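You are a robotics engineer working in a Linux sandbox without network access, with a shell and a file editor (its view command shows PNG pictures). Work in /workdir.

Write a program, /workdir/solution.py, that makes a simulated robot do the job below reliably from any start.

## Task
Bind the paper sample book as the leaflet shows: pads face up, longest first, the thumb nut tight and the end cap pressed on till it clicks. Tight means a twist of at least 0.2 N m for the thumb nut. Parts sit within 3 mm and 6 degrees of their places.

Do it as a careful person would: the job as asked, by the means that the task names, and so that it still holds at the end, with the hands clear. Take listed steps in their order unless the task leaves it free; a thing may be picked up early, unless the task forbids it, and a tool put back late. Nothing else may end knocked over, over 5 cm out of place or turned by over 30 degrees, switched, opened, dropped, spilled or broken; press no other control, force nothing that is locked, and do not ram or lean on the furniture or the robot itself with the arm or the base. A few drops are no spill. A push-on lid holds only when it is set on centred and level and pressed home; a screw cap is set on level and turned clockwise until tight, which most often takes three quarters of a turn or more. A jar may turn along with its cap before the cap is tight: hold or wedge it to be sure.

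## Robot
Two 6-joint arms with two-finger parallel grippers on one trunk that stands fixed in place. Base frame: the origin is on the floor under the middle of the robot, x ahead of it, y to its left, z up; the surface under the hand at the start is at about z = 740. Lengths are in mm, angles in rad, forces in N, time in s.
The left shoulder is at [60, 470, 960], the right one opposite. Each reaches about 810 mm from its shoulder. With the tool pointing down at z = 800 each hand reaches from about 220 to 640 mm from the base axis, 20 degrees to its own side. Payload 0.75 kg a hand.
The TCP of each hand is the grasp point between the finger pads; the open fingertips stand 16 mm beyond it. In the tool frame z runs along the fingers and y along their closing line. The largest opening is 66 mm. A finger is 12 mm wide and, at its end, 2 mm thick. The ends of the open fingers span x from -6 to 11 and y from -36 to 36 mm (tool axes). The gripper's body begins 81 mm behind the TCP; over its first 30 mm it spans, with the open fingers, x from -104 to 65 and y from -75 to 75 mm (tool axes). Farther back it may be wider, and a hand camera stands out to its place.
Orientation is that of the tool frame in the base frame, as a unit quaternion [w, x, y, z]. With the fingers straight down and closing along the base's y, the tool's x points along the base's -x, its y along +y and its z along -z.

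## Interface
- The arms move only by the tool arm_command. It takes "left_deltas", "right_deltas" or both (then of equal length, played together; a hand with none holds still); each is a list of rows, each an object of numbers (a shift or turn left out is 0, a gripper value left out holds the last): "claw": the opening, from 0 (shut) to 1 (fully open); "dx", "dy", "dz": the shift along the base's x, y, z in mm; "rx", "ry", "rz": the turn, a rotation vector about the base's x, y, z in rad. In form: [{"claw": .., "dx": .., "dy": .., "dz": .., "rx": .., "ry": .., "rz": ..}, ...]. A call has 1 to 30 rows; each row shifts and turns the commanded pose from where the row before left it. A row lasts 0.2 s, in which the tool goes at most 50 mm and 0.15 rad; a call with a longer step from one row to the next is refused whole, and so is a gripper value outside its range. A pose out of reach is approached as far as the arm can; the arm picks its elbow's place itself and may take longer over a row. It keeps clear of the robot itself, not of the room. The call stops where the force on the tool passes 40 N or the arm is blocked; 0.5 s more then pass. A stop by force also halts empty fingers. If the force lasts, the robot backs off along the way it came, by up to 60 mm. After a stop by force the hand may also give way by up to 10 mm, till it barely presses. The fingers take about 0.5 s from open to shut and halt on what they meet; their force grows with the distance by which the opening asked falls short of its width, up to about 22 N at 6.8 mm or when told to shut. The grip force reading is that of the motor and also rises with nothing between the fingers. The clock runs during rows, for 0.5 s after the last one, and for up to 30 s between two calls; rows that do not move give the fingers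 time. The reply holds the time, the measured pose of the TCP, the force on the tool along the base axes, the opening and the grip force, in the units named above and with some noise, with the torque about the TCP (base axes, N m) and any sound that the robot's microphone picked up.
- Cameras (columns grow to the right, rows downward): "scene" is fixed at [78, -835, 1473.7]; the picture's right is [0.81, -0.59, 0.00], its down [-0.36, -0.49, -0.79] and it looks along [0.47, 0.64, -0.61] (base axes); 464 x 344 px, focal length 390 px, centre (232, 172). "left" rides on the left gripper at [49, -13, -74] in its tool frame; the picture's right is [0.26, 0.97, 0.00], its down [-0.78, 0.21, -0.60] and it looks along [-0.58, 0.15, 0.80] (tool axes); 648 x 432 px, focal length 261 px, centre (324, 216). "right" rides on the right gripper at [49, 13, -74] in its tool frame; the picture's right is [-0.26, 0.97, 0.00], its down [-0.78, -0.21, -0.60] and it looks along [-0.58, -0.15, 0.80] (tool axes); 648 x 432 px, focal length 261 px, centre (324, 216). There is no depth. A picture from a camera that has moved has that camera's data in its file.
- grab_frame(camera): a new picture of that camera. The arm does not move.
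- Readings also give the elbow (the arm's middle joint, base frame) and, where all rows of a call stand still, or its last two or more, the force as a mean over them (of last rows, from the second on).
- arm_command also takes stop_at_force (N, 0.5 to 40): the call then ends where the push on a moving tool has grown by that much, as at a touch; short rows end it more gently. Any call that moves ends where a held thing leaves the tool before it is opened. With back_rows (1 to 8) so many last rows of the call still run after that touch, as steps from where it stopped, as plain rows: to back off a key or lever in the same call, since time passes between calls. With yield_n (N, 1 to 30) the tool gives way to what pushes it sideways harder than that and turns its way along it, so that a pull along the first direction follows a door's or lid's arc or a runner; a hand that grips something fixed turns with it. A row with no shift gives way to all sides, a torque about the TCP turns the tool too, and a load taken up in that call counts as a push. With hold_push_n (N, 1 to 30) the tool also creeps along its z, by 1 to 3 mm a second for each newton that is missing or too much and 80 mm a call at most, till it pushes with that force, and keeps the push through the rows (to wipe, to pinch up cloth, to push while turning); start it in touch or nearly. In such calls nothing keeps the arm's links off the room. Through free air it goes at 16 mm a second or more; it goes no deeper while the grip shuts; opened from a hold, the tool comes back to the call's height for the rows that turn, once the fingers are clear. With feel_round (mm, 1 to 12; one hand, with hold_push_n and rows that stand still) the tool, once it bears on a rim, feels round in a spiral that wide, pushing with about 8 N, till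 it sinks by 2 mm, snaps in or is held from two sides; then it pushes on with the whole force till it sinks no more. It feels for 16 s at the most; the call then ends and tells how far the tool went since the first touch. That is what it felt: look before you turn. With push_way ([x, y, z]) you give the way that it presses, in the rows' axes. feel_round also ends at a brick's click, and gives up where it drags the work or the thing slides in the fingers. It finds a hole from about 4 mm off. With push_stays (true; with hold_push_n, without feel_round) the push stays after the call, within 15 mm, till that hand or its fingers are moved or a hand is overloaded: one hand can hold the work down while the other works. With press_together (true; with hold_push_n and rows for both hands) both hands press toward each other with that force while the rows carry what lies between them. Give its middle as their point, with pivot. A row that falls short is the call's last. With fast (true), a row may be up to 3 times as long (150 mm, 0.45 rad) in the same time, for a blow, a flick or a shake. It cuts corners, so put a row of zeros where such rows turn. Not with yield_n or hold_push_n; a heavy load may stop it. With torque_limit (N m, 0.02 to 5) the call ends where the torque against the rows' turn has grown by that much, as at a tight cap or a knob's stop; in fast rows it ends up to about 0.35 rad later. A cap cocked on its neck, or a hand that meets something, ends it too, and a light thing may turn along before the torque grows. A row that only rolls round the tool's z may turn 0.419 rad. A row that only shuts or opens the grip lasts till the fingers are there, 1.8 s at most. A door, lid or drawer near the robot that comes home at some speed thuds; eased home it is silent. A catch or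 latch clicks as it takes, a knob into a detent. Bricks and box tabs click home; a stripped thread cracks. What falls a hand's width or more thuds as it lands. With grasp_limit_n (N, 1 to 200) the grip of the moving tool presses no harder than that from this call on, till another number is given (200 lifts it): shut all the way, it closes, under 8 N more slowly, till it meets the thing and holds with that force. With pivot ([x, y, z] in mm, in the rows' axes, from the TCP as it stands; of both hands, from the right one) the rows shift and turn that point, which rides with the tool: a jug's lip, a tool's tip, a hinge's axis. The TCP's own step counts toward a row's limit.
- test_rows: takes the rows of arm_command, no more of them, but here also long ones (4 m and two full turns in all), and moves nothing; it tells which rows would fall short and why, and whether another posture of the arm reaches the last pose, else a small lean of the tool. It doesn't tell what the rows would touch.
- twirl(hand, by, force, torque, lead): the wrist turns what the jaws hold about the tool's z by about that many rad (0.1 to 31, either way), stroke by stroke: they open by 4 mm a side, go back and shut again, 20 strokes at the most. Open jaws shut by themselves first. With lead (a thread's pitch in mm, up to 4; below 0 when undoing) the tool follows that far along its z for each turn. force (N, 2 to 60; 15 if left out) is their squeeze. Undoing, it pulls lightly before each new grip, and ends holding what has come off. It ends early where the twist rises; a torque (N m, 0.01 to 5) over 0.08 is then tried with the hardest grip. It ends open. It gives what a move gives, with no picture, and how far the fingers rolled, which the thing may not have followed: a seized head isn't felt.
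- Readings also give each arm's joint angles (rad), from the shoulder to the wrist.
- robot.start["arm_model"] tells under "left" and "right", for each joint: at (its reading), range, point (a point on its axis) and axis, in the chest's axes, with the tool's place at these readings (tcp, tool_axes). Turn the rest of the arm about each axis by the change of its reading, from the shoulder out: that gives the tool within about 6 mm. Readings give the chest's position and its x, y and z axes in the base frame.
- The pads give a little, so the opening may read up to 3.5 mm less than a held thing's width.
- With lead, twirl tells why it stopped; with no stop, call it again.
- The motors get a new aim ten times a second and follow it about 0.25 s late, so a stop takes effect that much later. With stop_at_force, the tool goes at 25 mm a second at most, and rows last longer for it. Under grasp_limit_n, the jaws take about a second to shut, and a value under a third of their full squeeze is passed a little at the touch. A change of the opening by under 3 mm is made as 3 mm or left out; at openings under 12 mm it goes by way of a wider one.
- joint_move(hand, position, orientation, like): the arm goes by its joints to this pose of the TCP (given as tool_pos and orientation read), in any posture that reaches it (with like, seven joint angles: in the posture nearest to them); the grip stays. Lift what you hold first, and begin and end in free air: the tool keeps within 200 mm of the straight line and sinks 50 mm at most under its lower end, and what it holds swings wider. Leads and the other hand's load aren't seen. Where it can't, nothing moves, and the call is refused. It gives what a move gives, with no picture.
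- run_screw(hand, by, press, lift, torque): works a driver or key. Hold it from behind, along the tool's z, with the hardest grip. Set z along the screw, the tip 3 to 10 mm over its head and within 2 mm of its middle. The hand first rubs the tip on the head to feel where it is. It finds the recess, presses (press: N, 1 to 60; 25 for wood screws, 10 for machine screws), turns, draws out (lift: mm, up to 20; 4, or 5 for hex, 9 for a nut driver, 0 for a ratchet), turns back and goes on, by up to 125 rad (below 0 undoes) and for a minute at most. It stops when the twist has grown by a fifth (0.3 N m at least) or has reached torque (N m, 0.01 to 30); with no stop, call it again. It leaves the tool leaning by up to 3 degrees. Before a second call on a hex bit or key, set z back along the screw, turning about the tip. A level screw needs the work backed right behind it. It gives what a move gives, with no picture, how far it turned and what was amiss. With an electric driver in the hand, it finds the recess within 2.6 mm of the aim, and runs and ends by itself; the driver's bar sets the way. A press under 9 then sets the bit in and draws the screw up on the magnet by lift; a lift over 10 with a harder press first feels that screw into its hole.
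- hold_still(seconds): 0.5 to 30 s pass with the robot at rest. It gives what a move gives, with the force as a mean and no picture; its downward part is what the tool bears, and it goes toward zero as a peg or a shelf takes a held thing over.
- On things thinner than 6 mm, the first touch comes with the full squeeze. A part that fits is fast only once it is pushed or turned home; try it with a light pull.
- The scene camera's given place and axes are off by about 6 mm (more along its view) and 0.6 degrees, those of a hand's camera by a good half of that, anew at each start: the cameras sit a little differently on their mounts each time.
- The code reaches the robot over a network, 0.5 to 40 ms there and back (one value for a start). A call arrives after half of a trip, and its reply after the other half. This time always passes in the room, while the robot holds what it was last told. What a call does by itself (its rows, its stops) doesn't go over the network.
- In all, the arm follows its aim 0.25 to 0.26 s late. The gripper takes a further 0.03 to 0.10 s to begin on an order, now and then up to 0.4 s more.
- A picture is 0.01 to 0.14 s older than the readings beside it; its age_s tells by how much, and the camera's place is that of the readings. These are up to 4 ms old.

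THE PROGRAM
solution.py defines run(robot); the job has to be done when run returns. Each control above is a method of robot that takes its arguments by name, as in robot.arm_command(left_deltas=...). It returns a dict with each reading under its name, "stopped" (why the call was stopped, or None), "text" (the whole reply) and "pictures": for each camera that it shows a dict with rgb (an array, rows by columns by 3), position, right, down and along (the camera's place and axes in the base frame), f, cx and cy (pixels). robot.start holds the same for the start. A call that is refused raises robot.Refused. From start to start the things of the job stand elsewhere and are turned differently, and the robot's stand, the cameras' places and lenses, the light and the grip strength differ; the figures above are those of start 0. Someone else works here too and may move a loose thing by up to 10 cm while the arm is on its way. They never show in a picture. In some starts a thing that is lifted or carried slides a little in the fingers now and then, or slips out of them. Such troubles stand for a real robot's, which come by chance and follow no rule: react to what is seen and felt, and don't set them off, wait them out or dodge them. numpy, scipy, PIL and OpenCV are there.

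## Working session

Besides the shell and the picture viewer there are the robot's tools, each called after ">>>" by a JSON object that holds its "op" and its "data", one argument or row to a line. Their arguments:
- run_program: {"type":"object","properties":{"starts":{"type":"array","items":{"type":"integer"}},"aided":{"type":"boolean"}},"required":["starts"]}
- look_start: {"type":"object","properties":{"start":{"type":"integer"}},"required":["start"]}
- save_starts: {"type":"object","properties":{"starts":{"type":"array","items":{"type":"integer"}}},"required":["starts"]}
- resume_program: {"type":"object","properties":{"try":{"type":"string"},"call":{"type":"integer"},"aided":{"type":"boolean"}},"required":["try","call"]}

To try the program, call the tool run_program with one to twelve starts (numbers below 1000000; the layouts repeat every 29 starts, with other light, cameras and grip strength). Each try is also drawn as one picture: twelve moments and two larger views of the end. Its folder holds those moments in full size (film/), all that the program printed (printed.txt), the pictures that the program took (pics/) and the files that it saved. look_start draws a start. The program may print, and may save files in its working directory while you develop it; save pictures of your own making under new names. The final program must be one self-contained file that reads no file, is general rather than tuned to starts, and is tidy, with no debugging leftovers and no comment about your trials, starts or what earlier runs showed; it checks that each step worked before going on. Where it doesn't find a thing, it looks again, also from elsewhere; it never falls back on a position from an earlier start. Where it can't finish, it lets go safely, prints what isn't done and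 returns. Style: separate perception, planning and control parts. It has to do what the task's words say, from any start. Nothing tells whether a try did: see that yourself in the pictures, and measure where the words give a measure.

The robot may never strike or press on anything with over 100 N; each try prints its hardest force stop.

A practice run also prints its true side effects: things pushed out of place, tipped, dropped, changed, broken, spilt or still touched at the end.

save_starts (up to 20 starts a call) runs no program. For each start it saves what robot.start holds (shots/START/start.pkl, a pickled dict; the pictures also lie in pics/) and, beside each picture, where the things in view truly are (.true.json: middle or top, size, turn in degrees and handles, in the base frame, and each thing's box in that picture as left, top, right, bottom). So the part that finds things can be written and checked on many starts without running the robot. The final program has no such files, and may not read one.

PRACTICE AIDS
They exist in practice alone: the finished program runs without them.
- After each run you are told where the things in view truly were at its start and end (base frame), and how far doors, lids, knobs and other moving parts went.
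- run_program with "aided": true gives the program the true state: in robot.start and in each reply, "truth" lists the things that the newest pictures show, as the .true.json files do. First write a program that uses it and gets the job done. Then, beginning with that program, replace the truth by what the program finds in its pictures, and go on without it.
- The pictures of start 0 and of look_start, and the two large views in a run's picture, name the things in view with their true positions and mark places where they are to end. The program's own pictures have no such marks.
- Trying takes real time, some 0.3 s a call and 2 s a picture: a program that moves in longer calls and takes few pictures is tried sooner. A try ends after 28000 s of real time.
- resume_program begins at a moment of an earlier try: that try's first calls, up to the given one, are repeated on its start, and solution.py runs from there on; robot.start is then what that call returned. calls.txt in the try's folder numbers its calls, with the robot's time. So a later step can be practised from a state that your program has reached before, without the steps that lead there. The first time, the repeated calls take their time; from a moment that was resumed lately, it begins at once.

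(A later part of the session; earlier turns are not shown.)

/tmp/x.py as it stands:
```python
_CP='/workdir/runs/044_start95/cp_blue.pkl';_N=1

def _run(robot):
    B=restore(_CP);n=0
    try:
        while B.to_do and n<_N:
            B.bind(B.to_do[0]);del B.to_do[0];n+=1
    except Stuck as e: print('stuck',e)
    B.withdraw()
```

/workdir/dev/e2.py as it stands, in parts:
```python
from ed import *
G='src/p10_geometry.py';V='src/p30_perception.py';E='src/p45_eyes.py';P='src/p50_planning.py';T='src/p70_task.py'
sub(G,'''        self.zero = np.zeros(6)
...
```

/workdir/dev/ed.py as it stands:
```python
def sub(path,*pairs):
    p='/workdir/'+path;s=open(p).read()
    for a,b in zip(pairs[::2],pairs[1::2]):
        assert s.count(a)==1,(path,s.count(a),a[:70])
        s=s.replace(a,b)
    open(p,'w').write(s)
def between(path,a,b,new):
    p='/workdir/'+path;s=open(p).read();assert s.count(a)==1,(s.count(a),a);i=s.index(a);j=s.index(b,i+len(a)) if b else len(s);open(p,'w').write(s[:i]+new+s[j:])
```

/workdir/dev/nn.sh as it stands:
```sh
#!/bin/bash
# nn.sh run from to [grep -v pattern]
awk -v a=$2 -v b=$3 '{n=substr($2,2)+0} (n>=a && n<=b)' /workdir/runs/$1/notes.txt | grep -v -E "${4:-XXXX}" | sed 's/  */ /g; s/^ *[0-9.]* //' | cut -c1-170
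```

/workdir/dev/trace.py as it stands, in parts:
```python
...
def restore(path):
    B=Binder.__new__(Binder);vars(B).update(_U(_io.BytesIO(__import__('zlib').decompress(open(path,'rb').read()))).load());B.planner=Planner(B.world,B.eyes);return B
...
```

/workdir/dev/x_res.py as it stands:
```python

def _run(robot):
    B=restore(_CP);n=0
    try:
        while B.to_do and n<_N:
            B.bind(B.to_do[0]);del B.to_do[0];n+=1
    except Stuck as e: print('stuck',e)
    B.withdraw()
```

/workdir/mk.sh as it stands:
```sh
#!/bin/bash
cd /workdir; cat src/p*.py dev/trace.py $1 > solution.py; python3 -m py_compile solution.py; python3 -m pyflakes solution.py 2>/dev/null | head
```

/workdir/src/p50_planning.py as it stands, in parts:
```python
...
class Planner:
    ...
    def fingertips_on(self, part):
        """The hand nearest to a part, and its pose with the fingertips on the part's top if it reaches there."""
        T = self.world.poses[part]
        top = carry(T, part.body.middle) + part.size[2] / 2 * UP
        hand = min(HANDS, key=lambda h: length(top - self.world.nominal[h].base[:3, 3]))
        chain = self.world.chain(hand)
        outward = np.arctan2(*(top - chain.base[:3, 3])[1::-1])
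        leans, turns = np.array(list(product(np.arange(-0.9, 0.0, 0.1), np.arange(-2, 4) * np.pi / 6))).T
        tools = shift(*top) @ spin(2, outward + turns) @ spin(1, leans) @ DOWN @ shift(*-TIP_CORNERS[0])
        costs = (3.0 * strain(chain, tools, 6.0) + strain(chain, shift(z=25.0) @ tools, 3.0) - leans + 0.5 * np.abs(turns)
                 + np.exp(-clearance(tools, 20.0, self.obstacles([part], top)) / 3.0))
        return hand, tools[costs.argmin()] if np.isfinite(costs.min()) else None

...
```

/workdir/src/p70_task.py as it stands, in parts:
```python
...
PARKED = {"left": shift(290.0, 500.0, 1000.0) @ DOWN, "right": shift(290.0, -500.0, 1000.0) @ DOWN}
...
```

>>> {"op": "resume_program", "data": {
  "try": "044_start95",
  "call": 211,
  "aided": true
}}

```text
start 95: the program ran to its end; ended at 481 s after 190 calls; force stops 0; side effects: none; picture: runs/046_start95/film.png
truly, at the start (base frame, mm): sample book stand middle [385.0, -135.0, 797.0], turned 135.0 degrees; white sample pad middle [555.0, 50.0, 755.0], turned -85.0 degrees; pink sample pad middle [674.0, -346.0, 755.0], turned -95.0 degrees; yellow sample pad middle [504.0, -342.0, 755.0], turned -89.0 degrees; blue sample pad middle [640.0, 53.0, 755.0], turned -90.0 degrees; green sample pad middle [470.0, 47.0, 755.0], turned -85.0 degrees; orange sample pad middle [589.0, -344.0, 755.0], turned -95.0 degrees; purple sample pad middle [447.0, 210.0, 755.0], turned -93.0 degrees; cream sample pad middle [561.0, -525.0, 755.0], turned -111.0 degrees; red sample pad middle [617.0, 196.0, 755.0], turned -92.0 degrees; cover board middle [532.0, 203.0, 754.0], turned -92.0 degrees; clamp plate middle [349.0, -327.0, 743.0], turned -31.0 degrees; thumb nut middle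 [626.0, -119.0, 747.0], turned -23.0 degrees; end cap middle [631.0, -196.0, 748.0], turned -51.0 degrees; slat rest middle [555.0, 50.0, 746.0], turned -88.0 degrees; slat rest middle [532.0, 203.0, 746.0], turned -95.0 degrees
truly, at the end (base frame, mm): sample book stand middle [385.0, -135.0, 797.0], turned 135.0 degrees; white sample pad middle [386.0, -135.0, 757.0], turned 135.0 degrees; pink sample pad middle [389.0, -140.0, 764.0], turned 136.0 degrees; yellow sample pad middle [394.0, -143.0, 771.0], turned 135.0 degrees; blue sample pad middle [397.0, -146.0, 778.0], turned 135.0 degrees; green sample pad middle [468.0, 48.0, 755.0], turned -85.0 degrees; orange sample pad middle [371.0, -481.0, 743.0], turned -31.0 degrees; purple sample pad middle [447.0, 210.0, 755.0], turned -93.0 degrees; cream sample pad middle [561.0, -525.0, 755.0], turned -111.0 degrees; red sample pad middle [617.0, 196.0, 755.0], turned -92.0 degrees; clamp plate middle [349.0, -327.0, 743.0], turned -31.0 degrees; end cap middle [631.0, -196.0, 748.0], turned -51.0 degrees; green quoin middle [555.0, 690.0, 750.0], turned -95.0 degrees; slat rest middle [589.0, -344.0, 746.0], turned -91.0 degrees; slat rest middle [641.0, -553.0, 746.0], turned -109.0 degrees
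Traceback (most recent call last):
  File "solution.py", line 2357, in run
    try: _run(_R)
         ~~~~^^^^
  File "solution.py", line 2370, in _run
    B.withdraw()
    ~~~~~~~~~~^^
  File "solution.py", line 2295, in g
    try: r=f(self,*a,**k)
           ~^^^^^^^^^^^^^
  File "solution.py", line 2235, in withdraw
    self.travel(arm, arm.home, 50.0)
                     ^^^^^^^^
AttributeError: 'Arm' object has no attribute 'home'

cpu 14
```

```bash
cd /workdir/dev; ./nn.sh 046_start95 0 200 'turn \[|observe|inspect|< move|grip|< pull' | cut -c1-175 | head -80
```

```text
#0 checkpoint blue
#0 > bind blue
#0 > free blue []
#5 > pull L blue pull[left (639.7,62.7,775.5 y144.8 s45.8) [-96. -0.9 0. ] None]
#13 < rub L (620.5,62.5,775.5 y144.8 s45.8) 12.00 [ 4.21 -2.67 0.01 -0.64 -0.86 0.06] [17.20 -12.00 -0.10]
#14 T blue [641. 53. 755. -90. 0.] -> [639. 54. 755. -90. 0.]
#14 < rub L (597.1,65.0,775.5 y144.8 s45.8) 12.00 [ 1.41 0.31 -12.18 -0.04 -0.41 -0.05] [17.60 -13.30 -6.50]
#19 > free blue []
#23 > pull L blue pull[left (636.6,64.7,775.5 y144.9 s45.8) [-87.99 -1.2 0. ] None]
#31 < rub L (619.0,64.4,775.5 y144.9 s45.8) 18.00 [ 5.84 -4.83 -0.12 -1.23 -1.84 -0.04] [17.80 -12.40 0.90]
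#32 < rub L (595.6,69.0,775.5 y144.9 s45.8) 18.00 [ 2.9 -2.38 -12.27 -0.27 -0.9 0.01] [13.80 -11.90 -4.20]
#37 > free blue []
#40 > pull L blue pull[left (636.3,64.7,775.5 y144.9 s45.8) [-87.99 -1.38 0. ] None]
#48 < rub L (618.7,64.4,775.5 y144.9 s45.8) 24.00 [ 7.68 -6.01 0.04 -1.36 -1.97 -0.08] [17.40 -10.70 2.80]
#49 < rub L (593.5,70.1,775.5 y144.9 s45.8) 24.00 [ 3.91 -3.5 -12.44 -0.75 -0.92 -0.15] [12.30 -11.10 -1.10]
#54 > free blue []
#57 > pull L blue pull[left (635.3,66.0,775.5 y145.0 s45.8) [-87.98 -2.09 -0. ] None]
#65 < rub L (617.7,65.6,775.5 y145.0 s45.8) 24.00 [ 7.07 -6.64 -0.12 -1.63 -2.02 -0.35] [17.30 -10.50 2.60]
#66 < rub L (593.1,71.8,775.5 y145.0 s45.8) 24.00 [ 4.02 -3.85 -12.47 -0.69 -1.25 -0.31] [8.50 -6.30 -1.40]
#71 > free blue []
#74 > pull L blue pull[left (635.1,66.8,775.5 y145.1 s45.8) [-87.94 -3.12 0. ] None]
#82 < rub L (617.5,66.1,775.5 y145.1 s45.8) 24.00 [ 6.41 -6.38 0.13 -1.58 -1.95 -0.04] [16.80 -11.00 3.20]
#83 < rub L (593.5,71.9,775.5 y145.1 s45.8) 24.00 [ 3.23 -3.15 -12.09 -0.71 -1.02 -0.23] [9.60 -8.20 0.00]
#88 > free blue []
#91 > pull L blue pull[left (635.6,67.7,775.5 y145.2 s45.8) [-95.96 -2.92 0. ] None]
#99 < rub L (616.4,67.1,775.5 y145.2 s45.8) 24.00 [ 7.13 -6.8 -0.3 -1.88 -1.88 -0.23] [17.90 -11.00 3.10]
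#100 < rub L (590.1,73.3,775.5 y145.2 s45.8) 24.00 [ 4.81 -4.21 -12.86 -0.85 -1.19 -0.19] [15.60 -12.60 -3.80]
#105 > free blue []
#108 > pull L blue pull[left (635.0,67.9,776.1 y145.3 s40.1) [-87.91 -4.01 -0. ] None]
#116 T blue [641. 58. 755. -88. 0.] -> [634. 56. 755. -88. 0.]
#116 < rub L (617.4,67.1,776.1 y145.3 s40.1) 24.00 [ 9.87 -2.52 -0.07 -1.56 -2.38 0.27] [22.80 -13.40 2.90]
#117 T blue [634. 56. 755. -88. 0.] -> [607. 57. 755. -88. 0.]
#117 < rub L (589.9,68.8,776.1 y145.3 s40.1) 24.00 [10.69 -2.79 -0.38 -1.76 -2.38 0.14] [19.20 -13.20 3.00]
#118 T blue [607. 57. 755. -88. 0.] -> [589. 57. 755. -88. 0.]
#118 T green [464. 51. 755. -84. 0.] -> [468. 48. 755. -85. 0.]
#118 < rub L (571.5,68.3,776.1 y145.3 s40.1) 24.00 [11.13 -3.18 -0.32 -1.52 -2.42 0.04] [15.60 -9.10 2.10]
#119 T blue [589. 57. 755. -88. 0.] -> [570. 56. 755. -88. 0.]
#119 < rub L (553.5,67.9,776.1 y145.3 s40.1) 24.00 [10.54 -3.94 -0.48 -1.75 -2.29 0.26] [15.20 -8.60 1.60]
#120 T blue [570. 56. 755. -88. 0.] -> [553. 55. 755. -89. 0.]
#120 < rub L (536.5,67.8,776.1 y145.3 s40.1) 24.00 [11.04 -5.16 -0.4 -1.86 -2.28 -0.22] [12.30 -9.00 0.20]
#127 > approach L blue route[left c13.0 x46 lean23 turn180 w48 (332.0,42.5,740.0 y90.0 s0.0)] True
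#136 < approach route[left c11.2 x6 lean23 turn180 w48 (332.0,66.5,740.0 y90.0 s0.0)]
#136 > pick L blue x6 lean23 turn180 w48
#140 < set_opening L 0.00 47.00
#141 T blue [552. 55. 756. -89. 0.] -> [549. 58. 777. -89. 1.]
#142 < pick True
#142 > put_down L (332.0,66.5,740.0 y90.0 s0.0)
#143 T blue [549. 58. 777. -89. 1.] -> [548. 59. 866. -89. 2.]
#144 REFUSED joint_move it found no way there; nothing moved
#145 T blue [548. 59. 866. -89. 2.] -> [385. 76. 838. 178. 15.]
#146 T blue [385. 76. 838. 178. 15.] -> [331. 118. 873. 89. 1.]
#147 T blue [331. 118. 873. 89. 1.] -> [335. 112. 791. 89. 2.]
#148 T blue [335. 112. 791. 89. 2.] -> [332. 115. 779. 89. 1.]
#150 T blue [332. 115. 779. 89. 1.] -> [333. 115. 755. 89. 1.]
#151 T blue [333. 115. 755. 89. 1.] -> [333. 117. 744. 89. 1.]
#154 > approach R blue route[right c2.5 x-0 lean-23 turn-0 w48 ] True
#161 < approach route[right c0.5 x-0 lean-23 turn-0 w48 ]
#161 > pick R blue x-0 lean-23 turn-0 w48
#165 < set_opening R 0.00 47.30
#166 T blue [332. 118. 744. 89. 0.] -> [331. 116. 774. 89. 1.]
#167 < pick True
#167 > aim R
#168 T blue [331. 116. 774. 89. 1.] -> [330. 114. 819. 89. 1.]
#169 T blue [330. 114. 819. 89. 1.] -> [ 378. -124. 879. 135. 0.]
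#171 < aim True
#172 T blue [ 378. -125. 880. 135. 0.] -> [ 400. -146. 864. 135. 1.]
#173 T blue [ 400. -146. 864. 135. 1.] -> [ 398. -146. 864. 135. 1.]
#174 < line_up [ -0.98 -2.13 108.32 -1.1 0.57 -0.1 ]
#175 T blue [ 399. -146. 864. 135. 1.] -> [ 397. -147. 852. 135. 1.]
#176 < reached 97.70 True [-0.59 0.28 96.63 0.35 0.45 -0.11]
#177 T blue [ 397. -147. 852. 135. 1.] -> [ 398. -146. 844. 135. 0.]
#177 > thread R
#178 T blue [ 398. -146. 844. 135. 0.] -> [ 398. -147. 835. 135. 1.]
#179 T blue [ 398. -147. 835. 135. 1.] -> [ 398. -146. 823. 135. 0.]
#180 < reached 71.00 True [-0.09 -0.64 66.44 -0.05 -0.05 0.08]
#181 T blue [ 398. -146. 823. 135. 0.] -> [ 397. -146. 780. 135. 0.]
#181 < thread True
#182 T blue [ 397. -146. 780. 135. 0.] -> [ 397. -146. 778. 135. 0.]
#183 > check_seat R blue
#187 < on_stand blue [ 0.5 -0.58 22.25 0.06 -0. -0.06] 1
```

```bash
cd /workdir/dev; python3 - <<'E'
from ed import *
sub('src/p50_planning.py',
'''        leans, turns = np.array(list(product(np.arange(-0.9, 0.0, 0.1), np.arange(-2, 4) * np.pi / 6))).T
''','''        leans, turns = np.array(list(product(-np.linspace(0.1, GRIPPING_LEAN, 7), np.arange(-2, 4) * np.pi / 6))).T
''')
sub('dev/x_res.py',"    B=restore(_CP);n=0\n","    B=restore(_CP);n=0\n    for a in B.arms.values(): a.home=PARKED[a.hand]\n")
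E
sed -n 1,30p ../src/p50_planning.py
```

```text
# =============================================================================
# Planning: grasps, clearance, routes for the parts, and places to look from.
# =============================================================================

HANDS = ("left", "right")
FULL_OPENING = 66.0
DOWN = pose(np.diag([-1.0, 1.0, -1.0]))  # fingers straight down, the camera toward -x
TIP_CORNERS = np.array([[7.7, 0.0, 15.8], [-2.5, 0.0, 15.0]])
HAND_BODY = np.array([[-104.0, -75.0, -220.0], [65.0, 75.0, -81.0]])
CAMERA_BODY = np.array([[45.0, -40.0, -81.0], [72.0, 40.0, -68.0]])
HAND_CORNERS = np.array([[0.0, 75, -81], [0, -75, -81], [55, 0, -65], [-104, 0, -111], [-28, 0, -81], [0, 36, 10], [0, -36, 10],
                         [0, 0, -200]])
TRUNK = (192.0, 866.0)  # the robot keeps its hands ahead of this x while they are below this z
HOVER = 45.0
NUT_GRIP = 20.5  # height of the TCP over the nut's underside as it is turned


@dataclass(eq=False)
class Grasp:
    tool: np.ndarray  # in the part's frame
    width: float
    cost: float
    binding: bool  # whether the part can go on the posts in this grasp
    up: np.ndarray  # the part's direction that has to point up

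    @property
    def opening(self):
        return min(FULL_OPENING, self.width + 18.0)
```

```bash
cd /workdir/dev; python3 - <<'E'
from ed import *
sub('src/p50_planning.py',
'''HOVER = 45.0
''','''GRIPPING_LEAN = 0.7  # leaning farther, the fingertips get no hold on what they press
HOVER = 45.0
''')
E
cd ..; (echo "_CP='/workdir/runs/044_start97/cp_red.pkl';_N=1"; cat dev/x_res.py) > /tmp/x.py; ./mk.sh /tmp/x.py
```

```text
(no output)
```

>>> {"op": "resume_program", "data": {
  "try": "044_start97",
  "call": 325,
  "aided": true
}}

```text
start 97: the program ran to its end; ended at 498 s after 87 calls; force stops 1, the hardest at 40 N; side effects: none; picture: runs/047_start97/film.png
truly, at the start (base frame, mm): sample book stand middle [350.0, -144.0, 797.0], turned -96.0 degrees; white sample pad middle [476.0, 30.0, 755.0], turned -96.0 degrees; pink sample pad middle [604.0, -354.0, 755.0], turned -99.0 degrees; yellow sample pad middle [435.0, -338.0, 755.0], turned -93.0 degrees; blue sample pad middle [560.0, 17.0, 755.0], turned -101.0 degrees; green sample pad middle [392.0, 44.0, 755.0], turned -96.0 degrees; orange sample pad middle [519.0, -346.0, 755.0], turned -99.0 degrees; purple sample pad middle [526.0, 204.0, 755.0], turned -93.0 degrees; cream sample pad middle [490.0, -540.0, 755.0], turned -112.0 degrees; red sample pad middle [695.0, 191.0, 755.0], turned -92.0 degrees; cover board middle [610.0, 198.0, 754.0], turned -92.0 degrees; clamp plate middle [572.0, -175.0, 743.0], turned -113.0 degrees; thumb nut middle [628.0, -86.0, 747.0], turned 166.0 degrees; end cap middle [570.0, -80.0, 748.0], turned 113.0 degrees; slat rest middle [476.0, 30.0, 746.0], turned -99.0 degrees; slat rest middle [519.0, -346.0, 746.0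], turned -95.0 degrees
truly, at the end (base frame, mm): sample book stand middle [350.0, -146.0, 797.0], turned -96.0 degrees; white sample pad middle [350.0, -146.0, 757.0], turned -96.0 degrees; pink sample pad middle [351.0, -141.0, 764.0], turned -96.0 degrees; yellow sample pad middle [352.0, -135.0, 771.0], turned -96.0 degrees; blue sample pad middle [352.0, -129.0, 778.0], turned -96.0 degrees; green sample pad middle [353.0, -124.0, 785.0], turned -96.0 degrees; orange sample pad middle [353.0, -119.0, 792.0], turned -97.0 degrees; purple sample pad middle [353.0, -113.0, 799.0], turned -97.0 degrees; cream sample pad middle [354.0, -107.0, 806.0], turned -96.0 degrees; red sample pad middle [355.0, -102.0, 813.0], turned -96.0 degrees; cover board middle [403.0, 335.0, 742.0], turned 90.0 degrees; clamp plate middle [572.0, -175.0, 743.0], turned -113.0 degrees; thumb nut middle [628.0, -86.0, 747.0], turned 166.0 degrees; end cap middle [570.0, -80.0, 748.0], turned 113.0 degrees; slat rest middle [519.0, -346.0, 746.0], turned -95.0 degrees; slat rest middle [563.0, -565.0, 746.0], turned -109.0 degrees
cpu 10
```

```bash
cd /workdir/dev; ./nn.sh 047_start97 0 200 'turn \[|observe|inspect|< move|grip|< pull' | cut -c1-175 | head -50
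```

```text
#0 checkpoint red
#0 > bind red
#0 > free red []
#4 > approach L cover route[left c12.2 x13 lean23 turn180 w48 (404.0,315.0,740.0 y90.0 s0.0)] False
#9 < approach route[left c10.1 x13 lean23 turn180 w48 (404.0,315.0,740.0 y90.0 s0.0)]
#9 > pick L cover x13 lean23 turn180 w48
#13 < set_opening L 0.00 47.10
#14 T cover [611. 197. 755. -92. 0.] -> [614. 196. 797. -92. 1.]
#15 < pick True
#15 > put_down L (404.0,315.0,740.0 y90.0 s0.0)
#16 T cover [614. 196. 797. -92. 1.] -> [612. 197. 831. -91. 1.]
#17 T cover [612. 197. 831. -91. 1.] -> [404. 332. 837. 91. 1.]
#18 T cover [404. 332. 837. 91. 1.] -> [411. 329. 801. 90. 4.]
#19 T cover [411. 329. 801. 90. 4.] -> [402. 334. 780. 90. 0.]
#21 T cover [402. 334. 780. 90. 0.] -> [404. 334. 755. 90. 0.]
#22 T cover [404. 334. 755. 90. 0.] -> [402. 335. 744. 90. 1.]
#23 T cover [402. 335. 744. 90. 1.] -> [403. 335. 742. 90. 0.]
#24 > free red []
#29 > pull L red pull[left (693.3,193.9,776.0 y156.6 s40.1) [-111.97 2.68 -0. ] None]
#37 T red [696. 190. 755. -92. 0.] -> [681. 193. 755. -91. 0.]
#37 < rub L (674.6,194.3,776.0 y156.6 s40.1) 12.00 [ 4.54 -0.35 0.54 -0.68 -1.14 0.11] [25.50 -9.70 -5.90]
#38 T red [681. 193. 755. -91. 0.] -> [656. 193. 755. -91. 0.]
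#38 < rub L (651.4,195.1,776.0 y156.6 s40.1) 12.00 [ 2.65 -0.65 0.59 -0.68 -1.36 0.13] [14.30 -5.20 -7.50]
#39 T red [656. 193. 755. -91. 0.] -> [640. 194. 755. -91. 0.]
#39 < rub L (634.7,195.9,776.0 y156.6 s40.1) 12.00 [ 3.53 -1.36 0.58 -0.6 -1.21 0.23] [21.90 -8.00 -7.60]
#40 T red [640. 194. 755. -91. 0.] -> [620. 196. 755. -92. 0.]
#40 < rub L (615.1,197.0,776.0 y156.6 s40.1) 12.00 [ 3.88 -1.12 0.38 -0.78 -1.24 0.02] [18.80 -9.80 -5.90]
#41 T red [620. 196. 755. -92. 0.] -> [601. 197. 755. -92. 0.]
#41 < rub L (596.1,197.2,776.0 y156.6 s40.1) 12.00 [ 4.24 -1.87 0.49 -0.76 -1.22 0.21] [16.00 -9.70 -9.10]
#42 T red [601. 197. 755. -92. 0.] -> [582. 198. 755. -92. 0.]
#42 < rub L (577.1,198.4,776.0 y156.6 s40.1) 12.00 [ 3.26 -2.05 0.59 -0.81 -0.91 0.05] [13.00 -9.20 -10.90]
#48 > approach L red route[left c2.8 x-0 lean-23 turn-0 w48 ] True
#56 < approach route[left c0.8 x-0 lean-23 turn-0 w48 ]
#56 > pick L red x-0 lean-23 turn-0 w48
#61 T red [582. 198. 755. -92. 0.] -> [584. 197. 756. -92. 1.]
#61 < set_opening L 0.00 47.30
#62 T red [584. 197. 756. -92. 1.] -> [587. 198. 796. -92. 1.]
#63 < pick True
#63 > aim L
#64 T red [587. 198. 796. -92. 1.] -> [ 369. -104. 919. -96. 0.]
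#65 T red [ 369. -104. 919. -96. 0.] -> [ 370. -105. 894. -96. 1.]
#66 T red [ 370. -105. 894. -96. 1.] -> [ 368. -105. 878. -96. 0.]
#67 < aim True
#68 T red [ 368. -105. 878. -96. 0.] -> [ 352. -103. 868. -96. 1.]
#69 T red [ 352. -103. 868. -96. 1.] -> [ 356. -103. 868. -96. 2.]
#70 < line_up [ 1.62 1.23 111.67 1.48 -1.02 0.13]
#71 T red [ 356. -104. 868. -96. 2.] -> [ 354. -101. 853. -96. 0.]
#72 < reached 97.70 True [-1.22 -0.75 96.41 0.4 0.19 -0.17]
#73 T red [ 354. -101. 853. -96. 0.] -> [ 355. -101. 844. -96. 0.]
#73 > thread L
```

```bash
cd /workdir/dev; grep -n -B4 -A3 " ! " ../runs/047_start97/notes.txt | cut -c1-220 | sed 's/  */ /g' | head -40; cd ..; ./mk.sh; cp -r src old/src_048; tail -3 solution.py
```

```text
    finally:
        open('notes.txt','w').write('\n'.join(_R.notes)+'\n')
        _pickle.dump(_R.seen,open('seen.pkl','wb'));_pickle.dump(_R.log,open('log.pkl','wb'));_pickle.dump(_R.moves,open('moves.pkl','wb'));print('cpu',round(_time.process_time()))
```

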